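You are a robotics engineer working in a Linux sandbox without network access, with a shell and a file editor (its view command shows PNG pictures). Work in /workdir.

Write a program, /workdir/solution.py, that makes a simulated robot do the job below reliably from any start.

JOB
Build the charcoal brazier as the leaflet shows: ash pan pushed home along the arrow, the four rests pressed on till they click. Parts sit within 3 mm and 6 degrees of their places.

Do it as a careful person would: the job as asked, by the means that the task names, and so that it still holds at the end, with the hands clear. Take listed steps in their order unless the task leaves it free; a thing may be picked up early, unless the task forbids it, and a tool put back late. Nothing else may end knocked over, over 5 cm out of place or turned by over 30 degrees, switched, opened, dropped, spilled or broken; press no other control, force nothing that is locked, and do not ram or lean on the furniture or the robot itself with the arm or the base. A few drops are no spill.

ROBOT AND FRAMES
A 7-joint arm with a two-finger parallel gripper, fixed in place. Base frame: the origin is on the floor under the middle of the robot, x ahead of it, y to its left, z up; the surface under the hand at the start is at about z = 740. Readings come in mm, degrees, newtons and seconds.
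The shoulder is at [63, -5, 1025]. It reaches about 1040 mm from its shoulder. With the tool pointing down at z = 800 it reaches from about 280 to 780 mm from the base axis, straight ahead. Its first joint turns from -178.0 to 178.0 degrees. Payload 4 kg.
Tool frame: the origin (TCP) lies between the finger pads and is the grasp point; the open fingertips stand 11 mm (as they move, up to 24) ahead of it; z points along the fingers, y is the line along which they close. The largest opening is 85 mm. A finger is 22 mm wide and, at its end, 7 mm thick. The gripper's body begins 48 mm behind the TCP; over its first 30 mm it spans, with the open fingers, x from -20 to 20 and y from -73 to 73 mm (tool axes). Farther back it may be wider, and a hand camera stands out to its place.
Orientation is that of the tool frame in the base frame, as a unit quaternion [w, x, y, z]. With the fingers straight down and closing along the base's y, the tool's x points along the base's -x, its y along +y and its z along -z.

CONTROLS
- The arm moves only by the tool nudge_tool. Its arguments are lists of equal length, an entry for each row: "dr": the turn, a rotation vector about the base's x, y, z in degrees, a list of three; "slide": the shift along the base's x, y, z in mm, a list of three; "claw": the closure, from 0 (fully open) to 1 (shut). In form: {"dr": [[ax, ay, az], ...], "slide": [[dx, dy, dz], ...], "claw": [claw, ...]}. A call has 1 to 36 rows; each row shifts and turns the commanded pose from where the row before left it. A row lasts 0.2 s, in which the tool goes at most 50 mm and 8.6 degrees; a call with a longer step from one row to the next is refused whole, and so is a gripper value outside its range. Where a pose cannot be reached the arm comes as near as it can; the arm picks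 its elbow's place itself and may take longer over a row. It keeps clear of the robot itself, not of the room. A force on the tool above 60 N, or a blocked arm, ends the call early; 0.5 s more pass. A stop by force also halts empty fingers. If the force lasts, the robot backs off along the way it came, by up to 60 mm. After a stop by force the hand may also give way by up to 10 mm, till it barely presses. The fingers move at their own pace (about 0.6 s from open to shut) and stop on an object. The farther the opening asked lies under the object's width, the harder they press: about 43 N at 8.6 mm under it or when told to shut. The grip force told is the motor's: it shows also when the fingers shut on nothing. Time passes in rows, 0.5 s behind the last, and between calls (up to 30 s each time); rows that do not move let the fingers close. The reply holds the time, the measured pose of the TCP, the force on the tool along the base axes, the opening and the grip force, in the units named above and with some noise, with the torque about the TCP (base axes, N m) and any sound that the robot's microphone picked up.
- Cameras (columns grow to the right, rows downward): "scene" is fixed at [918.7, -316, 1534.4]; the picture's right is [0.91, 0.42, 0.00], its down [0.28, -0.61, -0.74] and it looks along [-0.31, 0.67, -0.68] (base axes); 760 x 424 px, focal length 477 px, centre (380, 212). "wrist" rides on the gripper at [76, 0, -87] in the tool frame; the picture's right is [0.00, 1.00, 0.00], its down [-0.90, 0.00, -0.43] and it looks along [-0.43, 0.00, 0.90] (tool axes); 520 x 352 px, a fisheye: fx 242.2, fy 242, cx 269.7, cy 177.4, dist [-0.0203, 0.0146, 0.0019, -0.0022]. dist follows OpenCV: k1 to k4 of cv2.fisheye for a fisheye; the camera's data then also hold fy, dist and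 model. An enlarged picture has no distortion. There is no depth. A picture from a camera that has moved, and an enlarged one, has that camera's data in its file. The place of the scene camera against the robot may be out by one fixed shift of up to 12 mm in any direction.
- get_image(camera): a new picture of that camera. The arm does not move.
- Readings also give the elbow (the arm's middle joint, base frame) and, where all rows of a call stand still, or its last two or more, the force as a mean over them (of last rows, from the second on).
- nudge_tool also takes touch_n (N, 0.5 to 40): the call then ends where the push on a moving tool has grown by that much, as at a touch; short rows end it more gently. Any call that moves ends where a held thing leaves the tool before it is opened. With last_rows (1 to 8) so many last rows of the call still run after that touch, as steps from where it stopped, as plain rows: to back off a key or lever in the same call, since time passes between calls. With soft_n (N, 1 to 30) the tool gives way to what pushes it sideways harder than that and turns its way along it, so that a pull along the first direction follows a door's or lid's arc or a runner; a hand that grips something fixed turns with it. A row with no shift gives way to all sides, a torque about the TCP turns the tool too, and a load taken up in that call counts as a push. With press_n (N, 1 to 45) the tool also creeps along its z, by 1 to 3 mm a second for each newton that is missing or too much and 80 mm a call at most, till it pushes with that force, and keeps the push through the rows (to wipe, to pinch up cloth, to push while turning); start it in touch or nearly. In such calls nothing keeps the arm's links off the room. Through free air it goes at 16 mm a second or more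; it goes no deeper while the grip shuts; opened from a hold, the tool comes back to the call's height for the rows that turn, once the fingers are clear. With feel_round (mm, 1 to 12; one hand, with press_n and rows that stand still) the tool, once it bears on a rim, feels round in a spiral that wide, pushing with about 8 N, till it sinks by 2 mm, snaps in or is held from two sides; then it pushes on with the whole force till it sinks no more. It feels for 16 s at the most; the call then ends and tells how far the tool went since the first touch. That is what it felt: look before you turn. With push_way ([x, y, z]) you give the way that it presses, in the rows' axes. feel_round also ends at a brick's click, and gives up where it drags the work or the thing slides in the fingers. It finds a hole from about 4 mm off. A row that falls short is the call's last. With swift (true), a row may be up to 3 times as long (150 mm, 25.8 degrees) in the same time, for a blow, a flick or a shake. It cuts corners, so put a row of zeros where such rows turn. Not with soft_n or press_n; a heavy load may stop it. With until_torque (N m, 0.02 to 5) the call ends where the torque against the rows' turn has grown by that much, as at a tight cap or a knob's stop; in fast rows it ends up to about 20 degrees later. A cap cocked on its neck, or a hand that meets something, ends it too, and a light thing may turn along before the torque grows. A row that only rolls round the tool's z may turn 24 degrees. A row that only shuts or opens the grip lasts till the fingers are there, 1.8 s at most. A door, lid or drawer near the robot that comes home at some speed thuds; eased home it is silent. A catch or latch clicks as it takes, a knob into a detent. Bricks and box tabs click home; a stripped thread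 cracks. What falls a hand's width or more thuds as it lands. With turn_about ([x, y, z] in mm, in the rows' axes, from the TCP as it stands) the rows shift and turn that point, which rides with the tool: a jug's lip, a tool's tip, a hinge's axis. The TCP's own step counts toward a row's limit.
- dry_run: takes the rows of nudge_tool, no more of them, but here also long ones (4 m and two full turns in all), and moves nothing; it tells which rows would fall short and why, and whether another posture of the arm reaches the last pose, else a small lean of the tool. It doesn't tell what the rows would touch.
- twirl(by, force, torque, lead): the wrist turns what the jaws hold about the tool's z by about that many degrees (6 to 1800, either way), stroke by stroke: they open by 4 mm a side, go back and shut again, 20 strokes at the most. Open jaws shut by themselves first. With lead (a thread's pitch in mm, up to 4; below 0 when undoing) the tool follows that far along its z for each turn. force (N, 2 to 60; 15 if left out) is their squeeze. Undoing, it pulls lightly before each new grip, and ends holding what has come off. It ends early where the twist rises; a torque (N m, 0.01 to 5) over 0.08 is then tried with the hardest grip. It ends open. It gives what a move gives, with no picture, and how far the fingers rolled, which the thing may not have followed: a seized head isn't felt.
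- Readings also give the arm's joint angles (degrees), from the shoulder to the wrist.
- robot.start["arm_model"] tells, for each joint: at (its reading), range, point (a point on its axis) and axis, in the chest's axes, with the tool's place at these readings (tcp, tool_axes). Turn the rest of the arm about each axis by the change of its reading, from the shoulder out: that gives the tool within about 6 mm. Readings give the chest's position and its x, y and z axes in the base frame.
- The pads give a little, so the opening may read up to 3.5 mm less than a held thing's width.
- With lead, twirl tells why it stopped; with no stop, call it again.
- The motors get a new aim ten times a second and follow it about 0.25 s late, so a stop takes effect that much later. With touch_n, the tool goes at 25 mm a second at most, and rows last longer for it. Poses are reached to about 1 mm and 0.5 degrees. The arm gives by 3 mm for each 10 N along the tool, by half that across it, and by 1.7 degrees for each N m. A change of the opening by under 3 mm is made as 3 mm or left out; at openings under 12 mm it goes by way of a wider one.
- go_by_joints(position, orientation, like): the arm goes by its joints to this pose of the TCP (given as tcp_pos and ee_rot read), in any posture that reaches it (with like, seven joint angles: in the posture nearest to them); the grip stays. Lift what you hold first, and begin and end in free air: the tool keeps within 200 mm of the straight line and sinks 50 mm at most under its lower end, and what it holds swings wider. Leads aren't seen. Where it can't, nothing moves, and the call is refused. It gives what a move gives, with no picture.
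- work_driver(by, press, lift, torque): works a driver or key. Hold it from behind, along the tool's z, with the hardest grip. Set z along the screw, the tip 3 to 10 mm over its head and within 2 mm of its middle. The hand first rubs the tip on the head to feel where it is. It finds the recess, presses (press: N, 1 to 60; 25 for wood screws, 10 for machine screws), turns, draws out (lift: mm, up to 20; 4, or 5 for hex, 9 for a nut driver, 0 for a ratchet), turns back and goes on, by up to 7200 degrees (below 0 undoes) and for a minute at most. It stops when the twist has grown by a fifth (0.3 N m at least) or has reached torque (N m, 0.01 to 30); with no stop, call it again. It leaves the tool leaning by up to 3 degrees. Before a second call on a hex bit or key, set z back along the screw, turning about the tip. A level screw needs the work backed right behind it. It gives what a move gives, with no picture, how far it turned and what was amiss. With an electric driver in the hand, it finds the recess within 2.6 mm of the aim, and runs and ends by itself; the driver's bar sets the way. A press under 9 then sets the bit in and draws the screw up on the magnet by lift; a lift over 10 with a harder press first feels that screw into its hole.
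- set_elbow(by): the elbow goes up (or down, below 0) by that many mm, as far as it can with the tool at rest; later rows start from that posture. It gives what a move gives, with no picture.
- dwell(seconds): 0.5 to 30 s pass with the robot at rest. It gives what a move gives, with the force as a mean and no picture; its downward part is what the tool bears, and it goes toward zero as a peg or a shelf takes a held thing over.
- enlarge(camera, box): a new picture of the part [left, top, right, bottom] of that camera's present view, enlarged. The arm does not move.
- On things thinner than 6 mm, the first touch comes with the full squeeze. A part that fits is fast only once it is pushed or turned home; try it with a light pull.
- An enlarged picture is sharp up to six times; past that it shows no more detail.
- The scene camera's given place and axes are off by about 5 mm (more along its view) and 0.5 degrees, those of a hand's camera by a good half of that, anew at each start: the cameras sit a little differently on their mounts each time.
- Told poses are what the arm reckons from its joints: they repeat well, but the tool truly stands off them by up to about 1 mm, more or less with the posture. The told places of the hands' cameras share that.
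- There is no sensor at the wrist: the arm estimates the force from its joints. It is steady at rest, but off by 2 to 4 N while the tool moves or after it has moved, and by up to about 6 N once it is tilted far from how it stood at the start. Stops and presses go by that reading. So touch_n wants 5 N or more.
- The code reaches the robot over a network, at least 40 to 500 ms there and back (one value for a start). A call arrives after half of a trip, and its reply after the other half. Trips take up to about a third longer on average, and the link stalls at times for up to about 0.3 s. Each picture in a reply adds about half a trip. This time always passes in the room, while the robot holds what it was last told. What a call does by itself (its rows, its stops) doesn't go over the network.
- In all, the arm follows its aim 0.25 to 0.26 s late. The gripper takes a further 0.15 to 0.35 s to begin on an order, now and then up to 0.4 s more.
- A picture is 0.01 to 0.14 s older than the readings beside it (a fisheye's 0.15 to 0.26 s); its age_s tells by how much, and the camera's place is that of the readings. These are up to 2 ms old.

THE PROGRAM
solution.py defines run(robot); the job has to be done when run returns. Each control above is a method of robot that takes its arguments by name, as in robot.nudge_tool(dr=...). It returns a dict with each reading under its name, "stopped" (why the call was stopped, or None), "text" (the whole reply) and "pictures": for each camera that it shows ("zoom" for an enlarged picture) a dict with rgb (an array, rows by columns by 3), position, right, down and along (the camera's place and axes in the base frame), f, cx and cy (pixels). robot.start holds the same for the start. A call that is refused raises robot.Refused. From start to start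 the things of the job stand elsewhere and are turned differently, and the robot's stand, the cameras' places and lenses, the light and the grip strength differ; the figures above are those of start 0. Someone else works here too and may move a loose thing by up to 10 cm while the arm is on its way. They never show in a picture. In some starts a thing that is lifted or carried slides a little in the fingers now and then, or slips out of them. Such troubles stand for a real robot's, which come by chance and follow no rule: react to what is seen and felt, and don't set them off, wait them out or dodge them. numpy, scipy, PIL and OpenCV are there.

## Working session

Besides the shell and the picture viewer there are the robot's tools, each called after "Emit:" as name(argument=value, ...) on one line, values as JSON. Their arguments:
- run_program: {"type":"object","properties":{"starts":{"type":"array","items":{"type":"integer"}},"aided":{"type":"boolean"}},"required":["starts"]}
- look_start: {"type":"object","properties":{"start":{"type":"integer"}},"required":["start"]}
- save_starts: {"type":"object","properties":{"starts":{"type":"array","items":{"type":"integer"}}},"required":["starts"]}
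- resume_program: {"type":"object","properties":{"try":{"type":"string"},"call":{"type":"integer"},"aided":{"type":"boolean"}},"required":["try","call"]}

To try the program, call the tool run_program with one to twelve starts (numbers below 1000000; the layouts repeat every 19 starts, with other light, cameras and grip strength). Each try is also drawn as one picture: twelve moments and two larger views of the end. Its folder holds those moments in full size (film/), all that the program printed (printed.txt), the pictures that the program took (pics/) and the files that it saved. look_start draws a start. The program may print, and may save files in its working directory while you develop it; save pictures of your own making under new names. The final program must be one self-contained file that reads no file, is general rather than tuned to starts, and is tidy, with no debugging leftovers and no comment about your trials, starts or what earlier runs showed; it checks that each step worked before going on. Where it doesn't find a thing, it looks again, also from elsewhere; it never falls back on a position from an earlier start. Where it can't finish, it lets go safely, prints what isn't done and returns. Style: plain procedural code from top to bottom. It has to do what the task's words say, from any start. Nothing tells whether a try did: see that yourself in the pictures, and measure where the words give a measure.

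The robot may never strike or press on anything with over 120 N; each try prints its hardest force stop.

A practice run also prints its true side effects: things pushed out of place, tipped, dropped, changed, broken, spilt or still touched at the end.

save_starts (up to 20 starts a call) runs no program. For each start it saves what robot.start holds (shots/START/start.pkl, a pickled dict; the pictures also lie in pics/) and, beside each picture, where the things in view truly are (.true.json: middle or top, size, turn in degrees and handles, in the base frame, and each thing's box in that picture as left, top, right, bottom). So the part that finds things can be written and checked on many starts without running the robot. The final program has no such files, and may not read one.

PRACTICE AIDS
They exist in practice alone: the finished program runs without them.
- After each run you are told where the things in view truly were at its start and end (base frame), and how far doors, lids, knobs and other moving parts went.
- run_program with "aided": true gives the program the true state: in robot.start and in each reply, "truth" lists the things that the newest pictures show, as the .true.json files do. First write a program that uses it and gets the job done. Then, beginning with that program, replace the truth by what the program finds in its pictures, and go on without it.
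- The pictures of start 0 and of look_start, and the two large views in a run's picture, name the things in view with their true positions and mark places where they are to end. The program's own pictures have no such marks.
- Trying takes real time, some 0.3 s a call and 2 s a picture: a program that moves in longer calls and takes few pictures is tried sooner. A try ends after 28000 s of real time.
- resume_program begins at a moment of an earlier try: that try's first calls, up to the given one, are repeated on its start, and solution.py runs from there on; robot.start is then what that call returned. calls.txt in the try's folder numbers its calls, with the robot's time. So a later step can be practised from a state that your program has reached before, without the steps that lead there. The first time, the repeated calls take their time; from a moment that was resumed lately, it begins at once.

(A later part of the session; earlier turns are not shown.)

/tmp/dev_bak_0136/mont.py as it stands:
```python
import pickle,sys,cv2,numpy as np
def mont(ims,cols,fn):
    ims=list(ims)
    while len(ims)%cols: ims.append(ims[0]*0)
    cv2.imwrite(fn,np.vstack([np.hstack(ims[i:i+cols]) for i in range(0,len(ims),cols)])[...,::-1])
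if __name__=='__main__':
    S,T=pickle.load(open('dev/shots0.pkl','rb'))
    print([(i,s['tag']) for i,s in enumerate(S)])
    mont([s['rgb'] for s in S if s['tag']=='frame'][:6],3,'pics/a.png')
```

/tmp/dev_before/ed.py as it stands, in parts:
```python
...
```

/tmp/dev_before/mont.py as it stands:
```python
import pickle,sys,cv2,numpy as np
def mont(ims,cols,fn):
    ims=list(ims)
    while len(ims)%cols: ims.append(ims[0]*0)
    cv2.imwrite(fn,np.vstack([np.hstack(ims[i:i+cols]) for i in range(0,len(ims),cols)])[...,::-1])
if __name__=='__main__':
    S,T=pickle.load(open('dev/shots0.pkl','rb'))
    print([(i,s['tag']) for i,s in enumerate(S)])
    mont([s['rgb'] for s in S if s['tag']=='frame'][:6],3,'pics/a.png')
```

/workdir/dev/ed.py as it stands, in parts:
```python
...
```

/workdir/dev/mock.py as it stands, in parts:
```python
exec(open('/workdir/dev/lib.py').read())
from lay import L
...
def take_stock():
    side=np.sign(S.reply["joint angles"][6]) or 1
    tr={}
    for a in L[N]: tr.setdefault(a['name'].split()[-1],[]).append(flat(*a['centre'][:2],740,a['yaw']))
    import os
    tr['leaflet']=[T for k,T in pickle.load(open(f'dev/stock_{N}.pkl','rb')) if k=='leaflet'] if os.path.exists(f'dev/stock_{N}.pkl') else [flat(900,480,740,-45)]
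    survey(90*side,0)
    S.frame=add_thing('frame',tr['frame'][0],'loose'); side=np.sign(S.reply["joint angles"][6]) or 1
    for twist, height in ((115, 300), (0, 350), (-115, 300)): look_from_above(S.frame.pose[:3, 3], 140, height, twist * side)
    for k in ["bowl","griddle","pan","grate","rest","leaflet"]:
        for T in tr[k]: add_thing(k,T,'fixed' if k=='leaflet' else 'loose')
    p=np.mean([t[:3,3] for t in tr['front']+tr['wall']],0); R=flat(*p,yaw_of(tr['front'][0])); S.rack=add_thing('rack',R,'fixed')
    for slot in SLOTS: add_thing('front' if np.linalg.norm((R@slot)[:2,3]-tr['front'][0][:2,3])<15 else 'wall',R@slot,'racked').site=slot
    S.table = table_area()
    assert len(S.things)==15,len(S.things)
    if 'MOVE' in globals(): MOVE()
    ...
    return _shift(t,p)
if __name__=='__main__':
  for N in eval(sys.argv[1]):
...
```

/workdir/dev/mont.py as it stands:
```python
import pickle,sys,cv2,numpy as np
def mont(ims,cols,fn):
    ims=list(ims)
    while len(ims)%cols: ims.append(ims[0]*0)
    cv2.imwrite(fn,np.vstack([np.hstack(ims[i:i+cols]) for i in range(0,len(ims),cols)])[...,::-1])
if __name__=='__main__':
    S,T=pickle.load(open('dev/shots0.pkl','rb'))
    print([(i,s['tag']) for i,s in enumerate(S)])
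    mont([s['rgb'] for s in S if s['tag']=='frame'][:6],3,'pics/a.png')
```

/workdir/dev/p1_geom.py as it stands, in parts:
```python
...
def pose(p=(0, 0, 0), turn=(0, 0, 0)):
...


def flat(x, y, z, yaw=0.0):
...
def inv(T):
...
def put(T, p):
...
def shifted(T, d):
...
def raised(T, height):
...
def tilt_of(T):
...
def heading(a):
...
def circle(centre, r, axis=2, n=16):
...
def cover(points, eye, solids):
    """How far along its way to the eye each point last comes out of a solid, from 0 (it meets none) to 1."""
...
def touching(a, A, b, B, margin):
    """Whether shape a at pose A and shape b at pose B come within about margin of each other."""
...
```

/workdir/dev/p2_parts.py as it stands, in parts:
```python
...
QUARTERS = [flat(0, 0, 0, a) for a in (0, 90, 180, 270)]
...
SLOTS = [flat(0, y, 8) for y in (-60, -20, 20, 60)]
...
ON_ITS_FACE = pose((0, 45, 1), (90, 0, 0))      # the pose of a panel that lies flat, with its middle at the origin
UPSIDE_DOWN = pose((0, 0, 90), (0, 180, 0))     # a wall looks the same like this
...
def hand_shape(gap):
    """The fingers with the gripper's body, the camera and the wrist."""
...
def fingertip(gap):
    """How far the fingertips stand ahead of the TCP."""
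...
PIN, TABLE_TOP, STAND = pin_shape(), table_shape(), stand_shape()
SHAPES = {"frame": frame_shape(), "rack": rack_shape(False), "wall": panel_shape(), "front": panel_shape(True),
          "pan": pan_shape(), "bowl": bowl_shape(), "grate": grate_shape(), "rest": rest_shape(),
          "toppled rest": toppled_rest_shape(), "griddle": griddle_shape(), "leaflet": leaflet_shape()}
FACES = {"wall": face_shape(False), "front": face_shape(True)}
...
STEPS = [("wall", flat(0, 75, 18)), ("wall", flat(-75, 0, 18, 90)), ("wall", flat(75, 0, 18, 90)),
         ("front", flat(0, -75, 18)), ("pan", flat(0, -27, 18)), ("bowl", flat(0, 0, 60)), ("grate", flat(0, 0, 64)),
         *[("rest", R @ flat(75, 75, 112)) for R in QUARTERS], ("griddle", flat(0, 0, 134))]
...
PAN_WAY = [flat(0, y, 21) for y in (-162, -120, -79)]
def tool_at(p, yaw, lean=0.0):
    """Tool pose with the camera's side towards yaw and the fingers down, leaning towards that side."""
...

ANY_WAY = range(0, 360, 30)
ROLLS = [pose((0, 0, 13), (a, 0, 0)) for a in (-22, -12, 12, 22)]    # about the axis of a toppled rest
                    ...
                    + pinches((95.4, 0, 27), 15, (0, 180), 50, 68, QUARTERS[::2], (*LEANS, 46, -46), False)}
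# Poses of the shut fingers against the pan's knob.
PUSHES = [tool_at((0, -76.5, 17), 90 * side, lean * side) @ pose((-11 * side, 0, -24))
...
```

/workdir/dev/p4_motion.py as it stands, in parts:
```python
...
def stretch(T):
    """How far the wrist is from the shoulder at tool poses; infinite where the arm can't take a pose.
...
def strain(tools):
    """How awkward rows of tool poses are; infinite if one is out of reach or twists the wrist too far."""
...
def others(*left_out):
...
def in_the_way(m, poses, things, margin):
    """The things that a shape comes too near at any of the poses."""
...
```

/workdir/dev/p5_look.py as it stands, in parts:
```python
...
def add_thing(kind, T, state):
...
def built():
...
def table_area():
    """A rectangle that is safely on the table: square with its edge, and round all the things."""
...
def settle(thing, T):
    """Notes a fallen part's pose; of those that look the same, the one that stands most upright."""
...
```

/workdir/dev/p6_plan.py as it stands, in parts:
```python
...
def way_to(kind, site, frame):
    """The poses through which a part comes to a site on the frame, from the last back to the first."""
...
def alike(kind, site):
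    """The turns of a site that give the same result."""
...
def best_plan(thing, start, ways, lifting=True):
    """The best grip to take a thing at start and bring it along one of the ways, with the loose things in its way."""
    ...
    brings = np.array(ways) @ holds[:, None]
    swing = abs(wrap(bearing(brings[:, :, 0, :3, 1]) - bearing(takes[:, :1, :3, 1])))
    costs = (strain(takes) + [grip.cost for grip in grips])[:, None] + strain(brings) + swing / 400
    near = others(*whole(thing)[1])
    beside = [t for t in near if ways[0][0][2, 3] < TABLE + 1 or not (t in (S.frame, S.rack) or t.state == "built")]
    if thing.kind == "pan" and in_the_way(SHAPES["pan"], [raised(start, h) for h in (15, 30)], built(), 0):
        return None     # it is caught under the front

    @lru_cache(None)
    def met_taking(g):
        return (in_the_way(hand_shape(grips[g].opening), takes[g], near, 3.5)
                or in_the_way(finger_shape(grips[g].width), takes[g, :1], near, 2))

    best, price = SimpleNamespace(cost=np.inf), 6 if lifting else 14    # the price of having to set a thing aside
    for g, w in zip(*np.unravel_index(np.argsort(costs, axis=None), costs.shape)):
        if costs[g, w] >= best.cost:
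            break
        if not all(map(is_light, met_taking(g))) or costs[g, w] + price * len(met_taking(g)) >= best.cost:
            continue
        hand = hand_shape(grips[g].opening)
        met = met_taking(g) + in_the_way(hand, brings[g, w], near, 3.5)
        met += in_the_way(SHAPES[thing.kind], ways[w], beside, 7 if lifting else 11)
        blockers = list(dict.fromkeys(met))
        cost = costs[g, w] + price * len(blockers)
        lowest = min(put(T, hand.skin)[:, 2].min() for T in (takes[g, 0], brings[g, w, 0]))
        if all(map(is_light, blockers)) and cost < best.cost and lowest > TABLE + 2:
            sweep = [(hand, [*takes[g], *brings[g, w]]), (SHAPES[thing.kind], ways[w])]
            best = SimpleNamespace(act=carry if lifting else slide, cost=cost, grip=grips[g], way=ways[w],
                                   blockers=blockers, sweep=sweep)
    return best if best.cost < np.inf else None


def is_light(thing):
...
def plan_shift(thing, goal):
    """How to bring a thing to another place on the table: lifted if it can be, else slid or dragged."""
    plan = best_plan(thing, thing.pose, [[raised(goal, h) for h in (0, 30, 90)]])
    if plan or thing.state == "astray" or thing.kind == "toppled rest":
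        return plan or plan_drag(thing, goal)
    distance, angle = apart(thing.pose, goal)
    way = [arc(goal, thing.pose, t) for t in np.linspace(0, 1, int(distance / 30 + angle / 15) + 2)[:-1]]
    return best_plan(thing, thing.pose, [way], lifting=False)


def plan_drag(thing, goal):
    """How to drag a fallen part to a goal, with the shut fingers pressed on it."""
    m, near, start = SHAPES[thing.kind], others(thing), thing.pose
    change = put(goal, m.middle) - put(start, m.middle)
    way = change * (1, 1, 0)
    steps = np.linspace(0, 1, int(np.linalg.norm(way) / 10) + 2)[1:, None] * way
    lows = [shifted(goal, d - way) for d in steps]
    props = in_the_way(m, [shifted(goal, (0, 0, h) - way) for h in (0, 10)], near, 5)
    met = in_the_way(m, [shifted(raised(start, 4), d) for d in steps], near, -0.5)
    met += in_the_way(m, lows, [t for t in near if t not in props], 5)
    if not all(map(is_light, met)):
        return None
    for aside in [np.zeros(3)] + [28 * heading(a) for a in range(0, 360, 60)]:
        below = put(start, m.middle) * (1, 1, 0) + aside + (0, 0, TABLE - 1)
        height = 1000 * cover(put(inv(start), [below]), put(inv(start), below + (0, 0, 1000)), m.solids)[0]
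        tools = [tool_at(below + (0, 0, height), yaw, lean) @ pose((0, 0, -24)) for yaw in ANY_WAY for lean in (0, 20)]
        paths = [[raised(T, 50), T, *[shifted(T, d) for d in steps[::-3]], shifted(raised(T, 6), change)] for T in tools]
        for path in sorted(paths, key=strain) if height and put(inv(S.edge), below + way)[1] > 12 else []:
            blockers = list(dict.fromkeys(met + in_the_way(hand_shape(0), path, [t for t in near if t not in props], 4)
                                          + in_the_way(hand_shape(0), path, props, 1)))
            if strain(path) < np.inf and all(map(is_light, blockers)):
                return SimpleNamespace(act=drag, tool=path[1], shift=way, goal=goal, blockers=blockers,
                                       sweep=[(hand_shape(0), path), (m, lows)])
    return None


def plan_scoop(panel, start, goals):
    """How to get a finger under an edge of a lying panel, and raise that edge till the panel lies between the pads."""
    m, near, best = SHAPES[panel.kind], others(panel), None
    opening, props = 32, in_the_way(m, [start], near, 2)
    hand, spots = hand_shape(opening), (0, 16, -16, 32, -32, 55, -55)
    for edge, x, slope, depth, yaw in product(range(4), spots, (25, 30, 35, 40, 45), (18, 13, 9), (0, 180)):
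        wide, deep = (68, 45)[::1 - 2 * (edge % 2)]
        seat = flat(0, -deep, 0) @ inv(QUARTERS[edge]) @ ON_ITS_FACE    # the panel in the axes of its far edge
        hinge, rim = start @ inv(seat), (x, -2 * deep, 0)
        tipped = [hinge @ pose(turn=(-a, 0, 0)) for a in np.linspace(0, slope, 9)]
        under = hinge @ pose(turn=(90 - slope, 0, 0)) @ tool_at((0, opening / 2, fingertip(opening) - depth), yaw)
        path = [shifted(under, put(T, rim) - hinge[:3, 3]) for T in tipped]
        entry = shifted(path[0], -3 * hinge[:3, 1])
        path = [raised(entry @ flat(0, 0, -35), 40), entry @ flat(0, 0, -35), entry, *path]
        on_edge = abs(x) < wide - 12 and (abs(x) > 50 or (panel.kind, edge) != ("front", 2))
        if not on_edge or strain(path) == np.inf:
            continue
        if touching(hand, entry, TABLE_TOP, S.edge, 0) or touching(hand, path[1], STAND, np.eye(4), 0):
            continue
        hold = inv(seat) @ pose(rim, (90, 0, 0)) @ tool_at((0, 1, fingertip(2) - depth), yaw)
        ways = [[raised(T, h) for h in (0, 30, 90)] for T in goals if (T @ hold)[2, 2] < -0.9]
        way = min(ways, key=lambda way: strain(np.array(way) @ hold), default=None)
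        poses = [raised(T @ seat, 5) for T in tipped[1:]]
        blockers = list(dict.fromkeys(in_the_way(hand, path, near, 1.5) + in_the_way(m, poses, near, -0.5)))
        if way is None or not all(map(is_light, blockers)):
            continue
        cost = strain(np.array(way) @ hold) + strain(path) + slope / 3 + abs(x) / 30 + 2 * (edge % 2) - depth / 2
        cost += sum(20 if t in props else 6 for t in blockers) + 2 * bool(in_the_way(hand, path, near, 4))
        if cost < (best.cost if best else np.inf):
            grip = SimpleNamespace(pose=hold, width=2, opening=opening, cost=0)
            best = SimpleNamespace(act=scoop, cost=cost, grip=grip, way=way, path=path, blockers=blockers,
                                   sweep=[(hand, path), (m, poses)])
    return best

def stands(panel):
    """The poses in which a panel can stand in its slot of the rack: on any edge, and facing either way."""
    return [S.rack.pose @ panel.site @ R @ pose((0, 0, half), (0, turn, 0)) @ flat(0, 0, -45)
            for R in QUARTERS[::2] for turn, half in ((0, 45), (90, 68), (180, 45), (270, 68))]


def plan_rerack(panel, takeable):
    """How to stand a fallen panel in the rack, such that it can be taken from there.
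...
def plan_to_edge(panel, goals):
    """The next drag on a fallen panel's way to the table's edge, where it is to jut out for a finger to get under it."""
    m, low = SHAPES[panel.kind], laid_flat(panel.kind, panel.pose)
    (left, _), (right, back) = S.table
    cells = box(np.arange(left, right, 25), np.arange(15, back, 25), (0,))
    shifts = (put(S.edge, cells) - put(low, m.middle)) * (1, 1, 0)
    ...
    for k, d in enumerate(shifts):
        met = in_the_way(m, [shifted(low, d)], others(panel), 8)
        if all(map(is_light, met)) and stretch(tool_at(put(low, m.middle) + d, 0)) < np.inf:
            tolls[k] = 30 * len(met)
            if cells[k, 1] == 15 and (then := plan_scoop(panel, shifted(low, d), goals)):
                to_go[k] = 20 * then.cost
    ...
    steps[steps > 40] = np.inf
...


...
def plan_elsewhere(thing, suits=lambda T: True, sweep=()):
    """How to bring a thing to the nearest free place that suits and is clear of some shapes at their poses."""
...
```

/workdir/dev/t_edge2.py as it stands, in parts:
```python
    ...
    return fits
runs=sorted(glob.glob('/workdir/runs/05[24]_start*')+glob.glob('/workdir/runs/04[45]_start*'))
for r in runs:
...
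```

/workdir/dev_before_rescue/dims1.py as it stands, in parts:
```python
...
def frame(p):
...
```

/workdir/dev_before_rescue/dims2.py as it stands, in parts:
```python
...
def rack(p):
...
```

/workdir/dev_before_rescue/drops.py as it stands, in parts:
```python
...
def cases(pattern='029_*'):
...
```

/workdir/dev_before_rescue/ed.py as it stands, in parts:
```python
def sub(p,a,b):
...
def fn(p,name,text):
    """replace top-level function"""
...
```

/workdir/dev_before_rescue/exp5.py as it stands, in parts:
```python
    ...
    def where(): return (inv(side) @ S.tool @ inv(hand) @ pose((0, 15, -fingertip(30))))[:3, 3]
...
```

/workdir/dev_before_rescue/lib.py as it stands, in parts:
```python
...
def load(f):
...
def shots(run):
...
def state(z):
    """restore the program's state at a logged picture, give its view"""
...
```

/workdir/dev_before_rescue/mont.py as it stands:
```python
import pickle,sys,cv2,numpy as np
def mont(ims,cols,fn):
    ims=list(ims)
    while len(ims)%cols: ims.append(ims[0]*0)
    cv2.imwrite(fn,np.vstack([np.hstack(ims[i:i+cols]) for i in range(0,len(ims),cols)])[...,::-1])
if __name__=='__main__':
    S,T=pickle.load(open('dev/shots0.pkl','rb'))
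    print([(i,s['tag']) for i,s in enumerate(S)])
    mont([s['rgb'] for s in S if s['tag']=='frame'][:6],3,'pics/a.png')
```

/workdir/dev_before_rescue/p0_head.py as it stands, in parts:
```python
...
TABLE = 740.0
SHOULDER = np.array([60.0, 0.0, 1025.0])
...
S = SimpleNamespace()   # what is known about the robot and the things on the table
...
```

```bash
cd /workdir; export OMP_NUM_THREADS=1; sed -i 's/^    S.table = table_area()$/    S.edge = R @ flat(0, 0, 0, 180 * (put(inv(R), SHOULDER)[1] > 0)) @ flat(0, -114, 0); S.table = table_area()/' dev/mock.py
python - <<'E'
s=open('/workdir/dev/resume.py').read()
s=s.replace("    S.table = table_area()","    R = S.rack.pose; S.edge = R @ flat(0, 0, 0, 180 * (put(inv(R), SHOULDER)[1] > 0)) @ flat(0, -114, 0); S.table = table_area()")
open('/workdir/dev/resume.py','w').write(s)
E
cat > dev/t_flat.py <<'E'
exec(open('/workdir/dev/lib.py').read())
runs=sorted(glob.glob('/workdir/runs/05[24]_start*')+glob.glob('/workdir/runs/04[45]_start*'))
def area():
    R = S.rack.pose; S.edge = R @ flat(0, 0, 0, 180 * (put(inv(R), SHOULDER)[1] > 0)) @ flat(0, -114, 0); S.table = table_area()
def simulate(part):
    kind=part.kind; site=[s for k,s in STEPS if k==kind][-1] if kind=='front' else STEPS[min(2,len(built()))][1]
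    ways=[way_to(kind,s,S.frame.pose) for s in alike(kind,site)]
    def effort(T):
        p=best_plan(part,T,ways); return p.cost if p else np.inf
    takeable=lambda T: effort(T)<np.inf or (kind=='wall' and effort(T@UPSIDE_DOWN)<np.inf)
    log=[]
    for _ in range(14):
        try:
            plan=plan_rerack(part,takeable)
            if plan.blockers:
                t=plan.blockers[0]; sweep=plan.sweep+[(SHAPES['pan'],[S.frame.pose@P for P in PAN_WAY])]*(t.kind!='pan')
                a=plan_elsewhere(t,sweep=[(m,P) for m,ps in sweep for P in ps])
                if a.blockers: t.stuck=True; log.append('stuck-'+t.kind); continue
                t.pose=a.way[0]; log.append('aside-'+t.kind)
            elif plan.act is drag:
                part.pose=plan.goal@inv(ON_ITS_FACE)@flat(*rng.normal(size=2)*2,0,rng.normal()*3)@ON_ITS_FACE; log.append('drag%d'%np.linalg.norm(plan.shift))
            else:
                log.append('%s@%d cost %.0f'%(plan.act.__name__,put(inv(S.edge),part.pose[:3,3])[0]-put(inv(S.edge),SHOULDER)[0],plan.cost)); return True,log
        except Trouble as e:
            log.append(str(e)[-30:])
            if 'fingers' in str(e): return False,log
    return False,log
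if __name__=='__main__':
  for i in eval(sys.argv[1]):
    r=runs[i]; rng=np.random.default_rng(i+int(sys.argv[2]))
    Z=shots(r.split('/')[-1]); state(Z[9]); area(); table=S.table
    idx=[k for k,z in enumerate(Z) if z['held'] in FACES]; z=Z[rng.choice(idx)]; state(z); part=S.held; S.held=None
    while True:
        p=S.rack.pose[:3,3]+(S.frame.pose[:3,3]-S.rack.pose[:3,3])*rng.uniform(0,1.3)+np.r_[rng.normal(size=2)*80,0]
        T=flat(*p,rng.uniform(0,360))@ON_ITS_FACE
        if not in_the_way(SHAPES[part.kind],[T],others(part),1) and put(inv(S.edge),p)[1]>30 and np.linalg.norm(p-S.frame.pose[:3,3])>100: break
    part.pose,part.state,part.upset=T,'astray',True
    t=time.time(); ok,log=simulate(part)
    print(i,r[-3:],part.kind,len(built()),'at',put(inv(S.edge),p)[:2]-(put(inv(S.edge),SHOULDER)[0],0),'OK' if ok else 'FAIL',' '.join(log),'%.0fs'%(time.time()-t),flush=True)
E
(timeout 560 python dev/t_flat.py "range(0,16)" 0 > /tmp/m1.txt 2>&1 &  timeout 560 python dev/t_flat.py "range(16,32)" 0 > /tmp/m2.txt 2>&1; wait); cut -c1-220 /tmp/m1.txt /tmp/m2.txt
```

```text
0 t69 front 3 at [-109.04  376.58] FAIL e fingers can't get hold of it 32s
1 t70 wall 1 at [ 56.94 394.81] OK aside-rest drag172 aside-grate aside-rest drag182 drag182 scoop@373 cost -1 253s
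2 t71 front 3 at [-70.41  59.51] OK drag45 scoop@-59 cost 2 61s
3 t72 front 3 at [ -8.45 390.49] OK aside-griddle drag182 drag150 drag148 scoop@155 cost 3 112s
4 t73 wall 2 at [ 39.73 475.29] FAIL e fingers can't get hold of it 56s
16 104 wall 2 at [234.03 276.32] FAIL o better place for the griddle e fingers can't get hold of it 106s
17 105 wall 2 at [  5.94 233.83] OK aside-pan drag183 drag114 aside-griddle drag99 drag162 drag181 scoop@521 cost 1 285s
18 106 front 3 at [279.33 333.36] FAIL e fingers can't get hold of it 35s
19 107 wall 2 at [-77.92 366.46] FAIL e fingers can't get hold of it 50s
20 t90 front 3 at [-67.78  78.8 ] OK drag85 scoop@-25 cost 2 66s
```

```bash
cd /workdir; export OMP_NUM_THREADS=1; python - <<'E'
import sys; sys.path.insert(0,'dev')
from ed import *
sub(2, '''ANY_WAY = range(0, 360, 30)''', '''@lru_cache(None)
def scoops(kind):
    """Ways to get a finger under an edge of a lying panel and raise that edge till the panel lies between the pads.

    Each has the grip that comes of it, and the poses of the tool and of the panel, in the axes of the lying panel.
    """
    found, opening = [], 32
    for edge, x, slope, depth, yaw in product(range(4), (0, 16, -16, 32, -32, 55, -55), range(25, 46, 5), (18, 13, 9), (0, 180)):
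        wide, deep = (45, 68) if edge % 2 else (68, 45)
        if abs(x) > wide - 12 or ((kind, edge) == ("front", 2) and abs(x) < 50):
            continue
        hinge, rim = inv(flat(0, -deep, 0) @ inv(QUARTERS[edge]) @ ON_ITS_FACE), (x, -2 * deep, 0)
        tipped = [pose(turn=(-a, 0, 0)) for a in np.linspace(0, slope, 9)]
        under = pose(turn=(90 - slope, 0, 0)) @ tool_at((0, opening / 2, fingertip(opening) - depth), yaw)
        lifts = [shifted(under, put(T, rim)) for T in tipped]
        entry = shifted(lifts[0], (0, -3, 0))
        path = [raised(entry @ flat(0, 0, -35), 40), entry @ flat(0, 0, -35), entry, *lifts]
        found.append(SimpleNamespace(pose=hinge @ pose(rim, (90, 0, 0)) @ tool_at((0, 1, fingertip(2) - depth), yaw),
                                     width=2, opening=opening, path=hinge @ path, tipped=hinge @ tipped[1:] @ inv(hinge),
                                     cost=slope / 3 + abs(x) / 30 + 2 * (edge % 2) - depth / 2))
    return found


ANY_WAY = range(0, 360, 30)''')
fn(6, 'plan_scoop', '''def plan_scoop(panel, start, goals):
    """How to scoop up a panel that lies at start, and stand it at one of the goals."""
    m, near, grips = SHAPES[panel.kind], others(panel), scoops(panel.kind)
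    if not goals:
        return None
    props, hand = in_the_way(m, [start], near, 2), hand_shape(grips[0].opening)
    paths = start @ np.array([grip.path for grip in grips])
    ways = np.array([[raised(T, h) for h in (0, 30, 90)] for T in goals])
    brings = ways @ np.array([grip.pose for grip in grips])[:, None, None]
    efforts = np.where(brings[:, :, 0, 2, 2] < -0.9, strain(brings), np.inf)
    costs = efforts.min(1) + strain(paths) + [grip.cost for grip in grips]
    best = SimpleNamespace(cost=np.inf)
    for g in np.argsort(costs):
        if costs[g] >= best.cost:
            break
        if touching(hand, paths[g, 2], TABLE_TOP, S.edge, 0) or touching(hand, paths[g, 1], STAND, np.eye(4), 0):
            continue
        poses = [raised(T, 5) for T in start @ grips[g].tipped]
        blockers = list(dict.fromkeys(in_the_way(hand, paths[g], near, 1.5) + in_the_way(m, poses, near, -0.5)))
        cost = costs[g] + sum(20 if t in props else 6 for t in blockers) + 2 * bool(in_the_way(hand, paths[g], near, 4))
        if all(map(is_light, blockers)) and cost < best.cost:
            best = SimpleNamespace(act=scoop, cost=cost, grip=grips[g], way=ways[efforts[g].argmin()], path=paths[g],
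                                   blockers=blockers, sweep=[(hand, paths[g]), (m, poses)])
    return best if best.cost < np.inf else None
''')
E
cat > dev/t_flatv.py <<'E'
exec(open('/workdir/dev/t_flat.py').read().split("if __name__")[0])
import matplotlib; matplotlib.use('Agg')
E
python -c "import matplotlib" ; cat > dev/t_cmp.py <<'E'
exec(open('/workdir/dev/t_flat.py').read().split("if __name__")[0])
old=open('/workdir/dev/bak1/p6_plan.py').read(); a=old.index('def plan_scoop'); b=old.index('def stands'); exec(old[a:b].replace('def plan_scoop','def old_scoop'))
Z=shots('054_start114'); state(Z[34]); area(); part=[t for t in S.things if t.state=='astray'][0]
for T in (flat(*S.rack.pose[:2,3]+(60,-10),768,20)@ON_ITS_FACE, flat(480,150,765,20)@ON_ITS_FACE):
  S.things=[t for t in S.things if t.state!='racked']
  for f in (old_scoop,plan_scoop,plan_scoop):
    t=time.time(); p=f(part,T,stands(part)); print(f.__name__,'%.2fs'%(time.time()-t),p and (p.cost,np.array(p.path)[[0,2,-1],:3,3].ravel(),p.grip.pose[:3,3],p.way[0][:3,3],p.sweep[1][1][-1][:3,3]))
E
python dev/t_cmp.py
```

```text
old_scoop 2.16s (np.float64(7.142571779385712), array([391.13, 403.17, 847.23, 382.67, 426.42, 782.48, 372.62, 454.01, 846.12]), array([32., -0., 96.]), array([293.01, 477.17, 748.  ]), array([323.33, 495.88, 773.71]))
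plan_scoop 1.65s (np.float64(7.142571779385712), array([391.13, 403.17, 847.23, 382.67, 426.42, 782.48, 372.62, 454.01, 846.12]), array([32., -0., 96.]), array([293.01, 477.17, 748.  ]), array([323.33, 495.88, 773.71]))
plan_scoop 1.36s (np.float64(7.142571779385712), array([391.13, 403.17, 847.23, 382.67, 426.42, 782.48, 372.62, 454.01, 846.12]), array([32., -0., 96.]), array([293.01, 477.17, 748.  ]), array([323.33, 495.88, 773.71]))
old_scoop 5.82s (np.float64(-0.5675122218110218), array([506.34,  77.62, 836.19, 495.49, 107.43, 781.4 , 491.58, 118.17, 819.43]), array([ 0., -0., 96.]), array([293.01, 477.17, 748.  ]), array([464.46, 192.68, 770.91]))
plan_scoop 0.04s (np.float64(-0.5675122218110216), array([506.34,  77.62, 836.19, 495.49, 107.43, 781.4 , 491.58, 118.17, 819.43]), array([ 0., -0., 96.]), array([293.01, 477.17, 748.  ]), array([464.46, 192.68, 770.91]))
plan_scoop 0.04s (np.float64(-0.5675122218110216), array([506.34,  77.62, 836.19, 495.49, 107.43, 781.4 , 491.58, 118.17, 819.43]), array([ 0., -0., 96.]), array([293.01, 477.17, 748.  ]), array([464.46, 192.68, 770.91]))Traceback (most recent call last):
  File "<string>", line 1, in <module>
    import matplotlib
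ModuleNotFoundError: No module named 'matplotlib'
```

```bash
cd /workdir; export OMP_NUM_THREADS=1; rm dev/t_flatv.py; python - <<'E'
s=open('/workdir/dev/t_flat.py').read()
s=s.replace("def simulate(part):",'''_a=src.index('def plan_to_edge'); exec(src[_a:src.index('def plan_righting')].replace("    best, lengths =","    S.dbg=(cells,tolls,to_go)\\n    best, lengths ="))
def drawmap(part,txt):
    im=np.full((260,470,3),255,np.uint8); o=put(inv(S.edge),S.rack.pose[:3,3])[0]
    px=lambda q:np.int32(np.c_[(q[:,0]-o+450)/3,(620-q[:,1])/3])
    cv2.rectangle(im,tuple(px(np.array([[o-420,0]]))[0]),tuple(px(np.array([[o+880,600]]))[0]),(255,225,190),-1)
    for t in S.things:
        for h in SHAPES[t.kind].hulls: cv2.fillConvexPoly(im,cv2.convexHull(px(put(inv(S.edge)@t.pose,h))),(255,0,0) if t is part else (150,150,150) if is_light(t) else (60,60,60))
    if hasattr(S,'dbg'):
        for c,toll,g in zip(px(S.dbg[0]),*S.dbg[1:]):
            if toll<np.inf: cv2.circle(im,tuple(c),1,(0,160,0) if g<np.inf else (0,0,255),-1)
    cv2.circle(im,tuple(px(put(inv(S.edge),SHOULDER[None])*(1,0,1)-(0,120,0))[0]),6,(0,0,0),-1)
    cv2.putText(im,txt,(3,14),0,.45,(0,0,0),1); return im
def simulate(part):''')
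s=s.replace("    t=time.time(); ok,log=simulate(part)","    t=time.time(); ok,log=simulate(part)\n    if not ok: cv2.imwrite('/tmp/flat_%d.png'%i,drawmap(part,'%d %s'%(i,' '.join(log)[:50]))[...,::-1])")
open('/workdir/dev/t_flat.py','w').write(s)
E
rm -f /tmp/flat_*; (timeout 560 python dev/t_flat.py "range(0,16)" 0 > /tmp/m1.txt 2>&1 &  timeout 560 python dev/t_flat.py "range(16,32)" 0 > /tmp/m2.txt 2>&1; wait); cut -c1-220 /tmp/m1.txt /tmp/m2.txt; python -c "
import sys,glob,cv2; sys.path.insert(0,'dev')
from mont import mont
mont([cv2.imread(f)[...,::-1] for f in sorted(glob.glob('/tmp/flat_*.png'))],3,'/tmp/m.png')"
```

```text
0 t69 front 3 at [-109.04  376.58] FAIL e fingers can't get hold of it 7s
1 t70 wall 1 at [ 56.94 394.81] OK aside-rest drag172 aside-grate aside-rest drag182 drag182 scoop@373 cost -1 37s
2 t71 front 3 at [-70.41  59.51] OK drag45 scoop@-59 cost 2 27s
3 t72 front 3 at [ -8.45 390.49] OK aside-griddle drag182 drag150 drag148 scoop@155 cost 3 41s
4 t73 wall 2 at [ 39.73 475.29] FAIL e fingers can't get hold of it 17s
5 t74 wall 2 at [105.49 447.43] FAIL e fingers can't get hold of it 21s
6 t75 wall 1 at [158.   312.24] OK drag161 drag149 scoop@201 cost -0 27s
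7 t76 front 3 at [245.06 177.27] OK aside-rest drag162 scoop@216 cost 1 50s
8 t77 wall 2 at [-294.21  307.26] OK drag67 aside-rest drag136 drag126 scoop@-330 cost 1 45s
16 104 wall 2 at [234.03 276.32] FAIL o better place for the griddle e fingers can't get hold of it 30s
17 105 wall 2 at [  5.94 233.83] OK aside-pan drag183 drag114 aside-griddle drag99 drag162 drag181 scoop@521 cost 1 98s
18 106 front 3 at [279.33 333.36] FAIL e fingers can't get hold of it 24s
19 107 wall 2 at [-77.92 366.46] FAIL e fingers can't get hold of it 10s
20 t90 front 3 at [-67.78  78.8 ] OK drag85 scoop@-25 cost 2 27s
21 t91 wall 1 at [-222.53  293.51] FAIL e fingers can't get hold of it 23s
22 t93 front 3 at [ 80.12 462.39] FAIL e fingers can't get hold of it 21s
23 t95 wall 0 at [-16.18 171.84] OK aside-pan drag157 scoop@38 cost -0 55s
24 108 wall 1 at [101.25 363.79] FAIL aside-rest drag123 aside-grate drag106 drag88 drag35 aside-pan drag34 drag35 drag34 drag34 drag33 drag32 drag37 137s
```

View /tmp/m.png

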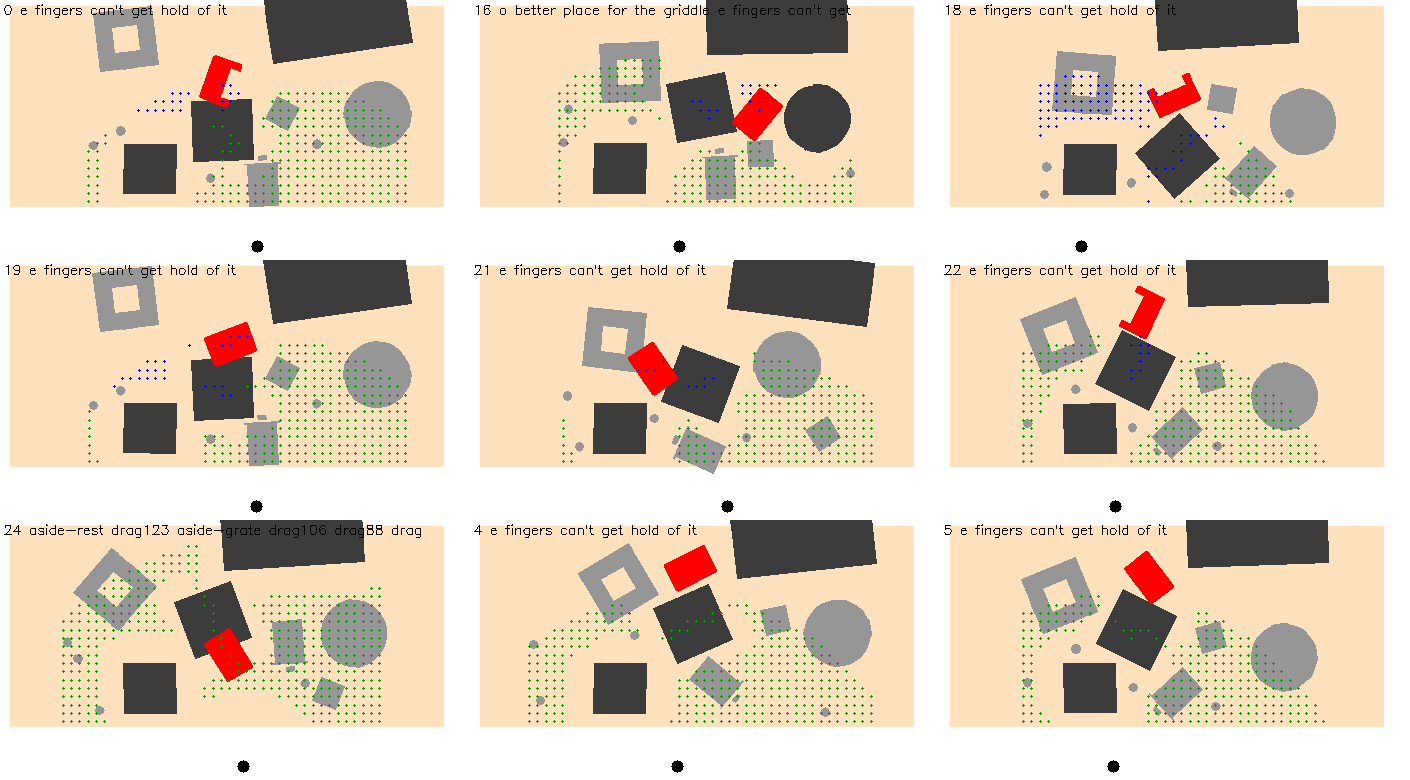

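```bash
cd /workdir; export OMP_NUM_THREADS=1; ls runs/029_start57; ls dev; python - <<'E'
exec(open('/workdir/dev/lib.py').read())
for f in sorted(glob.glob('/workdir/runs/029_start*/drops.pkl')):
    for d in pickle.load(open(f,'rb')):
        if d[0] in FACES: print(f[-12:-10],d[0],d[2],put(d[1],(0,0,45)),len(d))
E
cat dev/exp8.py
```

```text
calls.txt
drops.pkl
film
film.png
log.txt
pics
printed.txt
shots.pkl
solution.py
P.pkl
bak1
coll.py
dims1.py
dims2.py
dims3.py
drops.py
ed.py
exp1.py
exp10.py
exp11.py
exp1b.py
exp2b.py
exp3b.py
exp4.py
exp5.py
exp6.py
exp7.py
exp8.py
exp9.py
explib.py
fitdims.py
gauges.pkl
grip.pkl
grip.py
hovers.pkl
lay.py
leaf.py
lg.sh
lib.py
loc
lx.sh
lying.pkl
mk.sh
mkx.sh
mock.py
mock2.py
mock3.py
mock4.py
mont.py
old_geom.py
old_motion.py
old_tipup_job.txt
old_tipup_plan.txt
p0_head.py
p1_geom.py
p2_parts.py
p3_vision.py
p4_motion.py
p5_look.py
p6_plan.py
p7_job.py
resume.py
sab.py
shots0.pkl
shots8.pkl
stock_0.pkl
stock_1.pkl
stock_10.pkl
stock_11.pkl
stock_12.pkl
stock_13.pkl
stock_14.pkl
stock_15.pkl
stock_2.pkl
stock_3.pkl
stock_4.pkl
stock_5.pkl
stock_7.pkl
stock_9.pkl
stocks.pkl
strip.py
sum.sh
t_cal.py
t_cmp.py
t_dbg.py
t_edge.py
t_edge2.py
t_flat.py
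t_gauge.py
t_hover.py
t_j6.py
t_loc.py
t_moves.py
t_pan.py
t_pan2.py
t_pan3.py
t_red.py
t_rest2.py
t_rest3.py
t_rest4.py
t_rest5.py
t_rest6.py
t_rests.py
t_scoop.py
t_scoop2.py
t_scoop3.py
t_search.py
t_stock.py
t_table.py
t_top.py
t_work.py
tri.py
trims.pkl
v_loc.py
wrap.py
57 wall 24 [378.94 487.96 931.74] 3
58 wall 17 [441.2  562.26 931.98] 3
58 wall 22 [397.61 465.63 931.07] 3
58 wall 27 [538.04 517.99 931.05] 3
58 front 32 [494.36 421.44 931.24] 3
60 wall 21 [425.46 531.42 931.22] 3
62 wall 15 [678.11  88.05 931.  ] 3
62 wall 20 [533.04 279.91 922.74] 3
62 front 25 [590.29  29.09 930.65] 3
63 wall 17 [557.15 463.78 929.73] 3
63 wall 22 [468.33 414.29 931.23] 3
63 wall 27 [286.47 470.46 931.58] 3
63 front 32 [201.02 385.64 931.27] 3
64 wall 18 [383.29 238.72 931.55] 3
64 wall 23 [327.59 301.06 932.55] 3
65 wall 15 [382.37 369.42 930.96] 3
66 wall 16 [595.19   9.81 931.02] 3
66 wall 23 [ 624.49 -137.26  920.58] 3
66 front 28 [426.24 131.2  930.94] 3
68 wall 22 [428.74 329.79 922.79] 3
68 wall 27 [496.66 186.17 931.38] 3
68 front 32 [603.71 201.7  930.31] 3

def experiment(robot):
    """resume after a drop of runs/029 (or a real slip), and go on with that step"""
    import os
    here = np.array(robot.start["tcp_pos"]) if "tcp_pos" in robot.start else None
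    if here is None: here = np.array(robot.dwell(seconds=0.5)["tcp_pos"])
    best = None
    for d in glob.glob('/workdir/runs/029_*'):
        if not os.path.exists(d + '/drops.pkl'): continue
        Z = pickle.load(open(d + '/shots.pkl', 'rb'))
        for kind, T, first in pickle.load(open(d + '/drops.pkl', 'rb')):
            e = np.linalg.norm(Z[first]['tool'][:3, 3] - here)
            if best is None or e < best[0]: best = e, os.path.basename(d), kind, T, first
    e, run, kind, T, first = best
    if e > 1:
        for run in ('023_start51', '022_start45', '022_start46'):
            Z = pickle.load(open('/workdir/runs/%s/shots.pkl' % run, 'rb'))
            call = {'023_start51': 226, '022_start45': 57, '022_start46': 88}[run]
            i = max(k for k, z in enumerate(Z) if z['call'] < call)
            if run == WHICH[round(robot.start['time_s'])]: break
        restore(robot, run, i); z = Z[i]; kind = z['held']
        t = min((u for u in S.things if u.kind == kind and u.state != 'built'), key=lambda u: np.linalg.norm((u.pose - z['tool'] @ z['grip'])[:2, 3]))
        t.lost = S.tool @ z['grip']; print(run, kind, t.lost[:3, 3])
        return go(kind)
    print(run, kind, first, e)
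    restore(robot, run, first)
    t = add_thing(kind, T, "racked" if kind in FACES else "loose"); t.lost = T
    if kind in FACES:
        t.site = next(s for s in SLOTS if not any(u is not t and u.state == 'racked' and np.allclose(u.site, s) for u in S.things)); t.pose = S.rack.pose @ t.site
    else: t.pose = flat(*T[:2, 3], TABLE, yaw_of(T))
    go(kind)
WHICH = {k: r for r, t in (('023_start51', 316), ('022_start45', 107), ('022_start46', 161)) for k in range(t - 6, t + 6)}
def go(kind):
    site = next(s for k, s in STEPS if k == kind and not any(np.linalg.norm(b.site[:3, 3] - s[:3, 3]) < 5 for b in built()))
    try: persist(kind, site)
    except Trouble as e: print("FAILED", e); return
    print("DONE")
```

```bash
cd /workdir; export OMP_NUM_THREADS=1; cat dev/t_scoop3.py | head -30; python - <<'E'
exec(open('/workdir/dev/lib.py').read())
L=pickle.load(open('dev/lying.pkl','rb')); print(type(L),len(L)); print([ (type(x), len(x)) for x in (L if isinstance(L,list) else L.values())][:2]); 
x=(L if isinstance(L,list) else list(L.items()))[0]; print(x)
E
ls dev/loc | head -5; cat dev/drops.py | head -30
```

```text
exec(open('/workdir/dev/drops.py').read().split("if __name__")[0])
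for i,(run,kind,T,Z,a) in enumerate(cases()):
    if not os.path.exists('dev/loc/%d.pkl'%i) or kind not in FACES: continue
    P=pickle.load(open('dev/loc/%d.pkl'%i,'rb')); v=state(Z[0]); S.held=None
    P=shifted(P,a['centre']-put(P,SHAPES[kind].middle))
    t=add_thing(kind,P,'astray'); settle(t,P)
    if tilt_of(t.pose)<55: continue
    t.site=next(s for s in SLOTS if not any(u.state=='racked' and np.allclose(u.site,s) for u in S.things))
    site=next(s for k,s in STEPS if k==kind and not any(np.linalg.norm(b.site[:3,3]-s[:3,3])<5 for b in built()))
    ways=[way_to(kind,s,S.frame.pose) for s in alike(kind,site)]
    tk=lambda T: bool(best_plan(t,T,ways) or kind=='wall' and best_plan(t,T@UPSIDE_DOWN,ways))
    try: p=plan_rerack(t,tk); print(i,run,'call',Z[0]['call'],kind,p.act.__name__,'%.1f'%p.cost,p.grip.pose[:3,3],[b.kind for b in p.blockers], 'tilt %.0f'%(180-tilt_of(p.path[0])) if p.act is scoop else '')
    except Trouble as e: print(i,kind,e)
<class 'list'> 39
[(<class 'tuple'>, 4), (<class 'tuple'>, 4)]
('013_start4', 144, [442.0, 272.0, 753.0], -126.0)
0.pkl
10.pkl
15.pkl
17.pkl
21.pkl
exec(open('/workdir/dev/lib.py').read())
import os
def cases(pattern='029_*'):
    for d in sorted(glob.glob('/workdir/runs/'+pattern)):
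        if not os.path.exists(d+'/drops.pkl'): continue
        run=os.path.basename(d); Z=shots(run)
        for kind,T,first in pickle.load(open(d+'/drops.pkl','rb')):
            before=[a for z in Z[:first] for a in z['truth'] if a['name'].endswith(kind)]
            ts=[a for z in Z[first:first+3] for a in z['truth'] if a['name'].endswith(kind)]
            last=[a for z in Z[max(0,first-12):first] for a in z['truth'] if a['name'].endswith(kind)]
            known=[t for t in Z[first]['things'] if t[0]==kind]
            new=[a for a in ts if not any(np.linalg.norm(put(t[2],(SHAPES[kind].low+SHAPES[kind].high)/2)-a['centre'])<6 for t in known)]
            fresh=[a for a in new if not any(np.linalg.norm(np.subtract(a['centre'],b['centre']))<3 for b in before)]
            a=min(fresh or new,key=lambda a:np.linalg.norm((a['centre']-T[:3,3])[:2])) if new else None
            yield run,kind,T,Z[first:first+3],a
if __name__=='__main__' and sys.argv[0].endswith('drops.py'):
    ims=[]
    for i,(run,kind,T,Z,a) in enumerate(cases()):
        v=state(Z[0])
        if a: print(i,run[-2:],kind,'off %.0f'%np.linalg.norm((a['centre']-T[:3,3])[:2]),'z',a['centre'][2]-740,'tilt',a.get('tilt'),'| fall %.0f'%(T[2,3]-740),end=' ;  ')
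        else: print(i,run[-2:],kind,'unseen',end=' ;  ')
        if i%2: print()
        if a and kind in('wall','front'):
            im,_=crop(v.rgb,v,a['centre'],130,200); cv2.putText(im,str(i),(3,16),0,.6,(0,0,255),2); ims.append(im[...,::-1])
    ims+=[ims[0]*0]*(-len(ims)%7); cv2.imwrite('/tmp/m.png',np.vstack([np.hstack(ims[k:k+7]) for k in range(0,len(ims),7)]))
```

```bash
cd /workdir; export OMP_NUM_THREADS=1; python - <<'E'
import sys; sys.path.insert(0,'dev')
from ed import *
sub(2, '''# Poses of the shut fingers against the pan's knob.''', '''# Poses of the shut fingers with their tips on the origin.
PRESSES = np.array([tool_at((0, 0, 0), yaw, lean) @ pose((0, 0, -24)) for lean in (0, 20, 36) for yaw in ANY_WAY])
# Poses of the shut fingers against the pan's knob.''')
fn(6, 'plan_drag', '''def plan_drag(thing, goal):
    """How to drag a fallen part to a goal, with the shut fingers pressed on it."""
    m, near, start, hand = SHAPES[thing.kind], others(thing), thing.pose, hand_shape(0)
    change = put(goal, m.middle) - put(start, m.middle)
    way = change * (1, 1, 0)
    steps = np.linspace(0, 1, int(np.linalg.norm(way) / 10) + 2)[1:, None] * way
    lows = [shifted(goal, d - way) for d in steps]
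    props = in_the_way(m, [shifted(goal, (0, 0, h) - way) for h in (0, 10)], near, 5)
    rest = [t for t in near if t not in props]
    met = in_the_way(m, [shifted(raised(start, 4), d) for d in steps], near, -0.5) + in_the_way(m, lows, rest, 5)
    if not all(map(is_light, met)):
        return None
    for aside in [np.zeros(3)] + [28 * heading(a) for a in range(0, 360, 60)]:
        below = put(start, m.middle) * (1, 1, 0) + aside + (0, 0, TABLE - 1)
        height = 1000 * cover(put(inv(start), [below]), put(inv(start), below + (0, 0, 1000)), m.solids)[0]
        if not height or put(inv(S.edge), below + way)[1] < 12:
            continue
        places = [pose(below + (0, 0, height) + d) for d in [(0, 0, 0), change + (0, 0, 6), (0, 0, 50), *steps[::-3]]]
        paths = np.array(places) @ PRESSES[:, None]
        costs = strain(paths) + 4 * PRESSES[:, 2, 2]
        for path in paths[np.argsort(costs)[:np.isfinite(costs).sum()]]:
            blockers = list(dict.fromkeys(met + in_the_way(hand, path, rest, 4) + in_the_way(hand, path, props, 1)))
            if all(map(is_light, blockers)):
                return SimpleNamespace(act=drag, tool=path[0], shift=way, goal=goal, blockers=blockers,
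                                       sweep=[(hand, path), (m, lows)])
    return None
''')
sub(6, '''        met = in_the_way(m, [shifted(low, d)], others(panel), 8)
        if all(map(is_light, met)) and stretch(tool_at(put(low, m.middle) + d, 0)) < np.inf:
            tolls[k] = 30 * len(met)
''', '''        met, tools = in_the_way(m, [shifted(low, d)], others(panel), 8), pose(put(low, m.middle) + d) @ PRESSES
        tools = tools[strain(tools[:, None]) < 2][:12]
        if all(map(is_light, met)) and not all(in_the_way(hand_shape(0), [T], heavy, 6) for T in tools):
            tolls[k] = 30 * len(met)
''')
sub(6, '''    (left, _), (right, back) = S.table
''', '''    heavy = [t for t in others(panel) if not is_light(t)]
    (left, _), (right, back) = S.table
''')
E
cat > dev/t_flat2.py <<'E'
exec(open('/workdir/dev/drops.py').read().split("if __name__")[0])
exec(open('/workdir/dev/t_flat.py').read().split("if __name__")[0].split('\n',1)[1])
rng=np.random.default_rng(0); n=0
for i,(run,kind,T,Z,a) in enumerate(cases()):
    if not os.path.exists('dev/loc/%d.pkl'%i) or kind not in FACES: continue
    n+=1
    if n%2!=int(sys.argv[1]) or (len(sys.argv)>2 and i not in eval(sys.argv[2])): continue
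    P=pickle.load(open('dev/loc/%d.pkl'%i,'rb')); v=state(Z[0]); S.held=None; area()
    P=shifted(P,a['centre']-put(P,SHAPES[kind].middle))
    t=add_thing(kind,P,'astray'); settle(t,P); t.upset=True
    t.site=next(s for s in SLOTS if not any(u.state=='racked' and np.allclose(u.site,s) for u in S.things))
    z,tl=put(t.pose,SHAPES[kind].middle)[2]-740,tilt_of(t.pose@inv(ON_ITS_FACE))
    if hasattr(S,'dbg'): del S.dbg
    t0=time.time(); ok,log=simulate(t)
    if not ok: cv2.imwrite('/tmp/flat_%d.png'%i,drawmap(t,'%d z%d t%d %s'%(i,z,tl,' '.join(log)[:40]))[...,::-1])
    print(i,run[-2:],'call',Z[0]['call'],kind,'z %.0f tilt %.0f'%(z,tl),'OK' if ok else 'FAIL',' '.join(log),'%.0fs'%(time.time()-t0),flush=True)
E
rm -f /tmp/flat_*; (timeout 560 python dev/t_flat2.py 0 > /tmp/m1.txt 2>&1 &  timeout 560 python dev/t_flat2.py 1 > /tmp/m2.txt 2>&1; wait); cut -c1-220 /tmp/m1.txt /tmp/m2.txt; python -c "
import sys,glob,cv2; sys.path.insert(0,'dev')
from mont import mont
mont([cv2.imread(f)[...,::-1] for f in sorted(glob.glob('/tmp/flat_*.png'))],3,'/tmp/m.png')"
```

```text
7 58 call 110 wall z 22 tilt 27 OK scoop@-162 cost 7 1s
15 60 call 108 wall z 2 tilt 1 OK aside-pan drag181 drag160 scoop@86 cost 1 41s
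23 62 call 115 front z 63 tilt 80 OK carry@-50 cost 0 0s
27 63 call 111 wall z 16 tilt 15 FAIL s no better place for the rest e fingers can't get hold of it 215s
31 64 call 87 wall z 69 tilt 64 OK carry@-2 cost 8 1s
42 66 call 125 front z 29 tilt 1 OK scoop@-158 cost 1 0s
47 68 call 161 front z 10 tilt 11 FAIL drag83 drag51 drag26 drag21 drag25 drag24 drag21 drag26 drag26 drag23 drag24 drag24 drag21 drag26 163s
0 57 call 109 wall z 13 tilt 9 OK aside-pan aside-rest scoop@-35 cost 13 6s
9 58 call 158 front z 63 tilt 87 OK carry@-32 cost 0 0s
21 62 call 68 wall z 12 tilt 11 OK scoop@-181 cost 15 3s
26 63 call 87 wall z 29 tilt 5 FAIL e fingers can't get hold of it 60s
28 63 call 134 wall z 4 tilt 2 OK drag176 aside-rest drag176 drag48 scoop@-381 cost -1 44s
35 65 call 68 wall z 17 tilt 14 OK aside-bowl scoop@-7 cost 5 5s
46 68 call 137 wall z 63 tilt 74 OK carry@115 cost 1 0s
```

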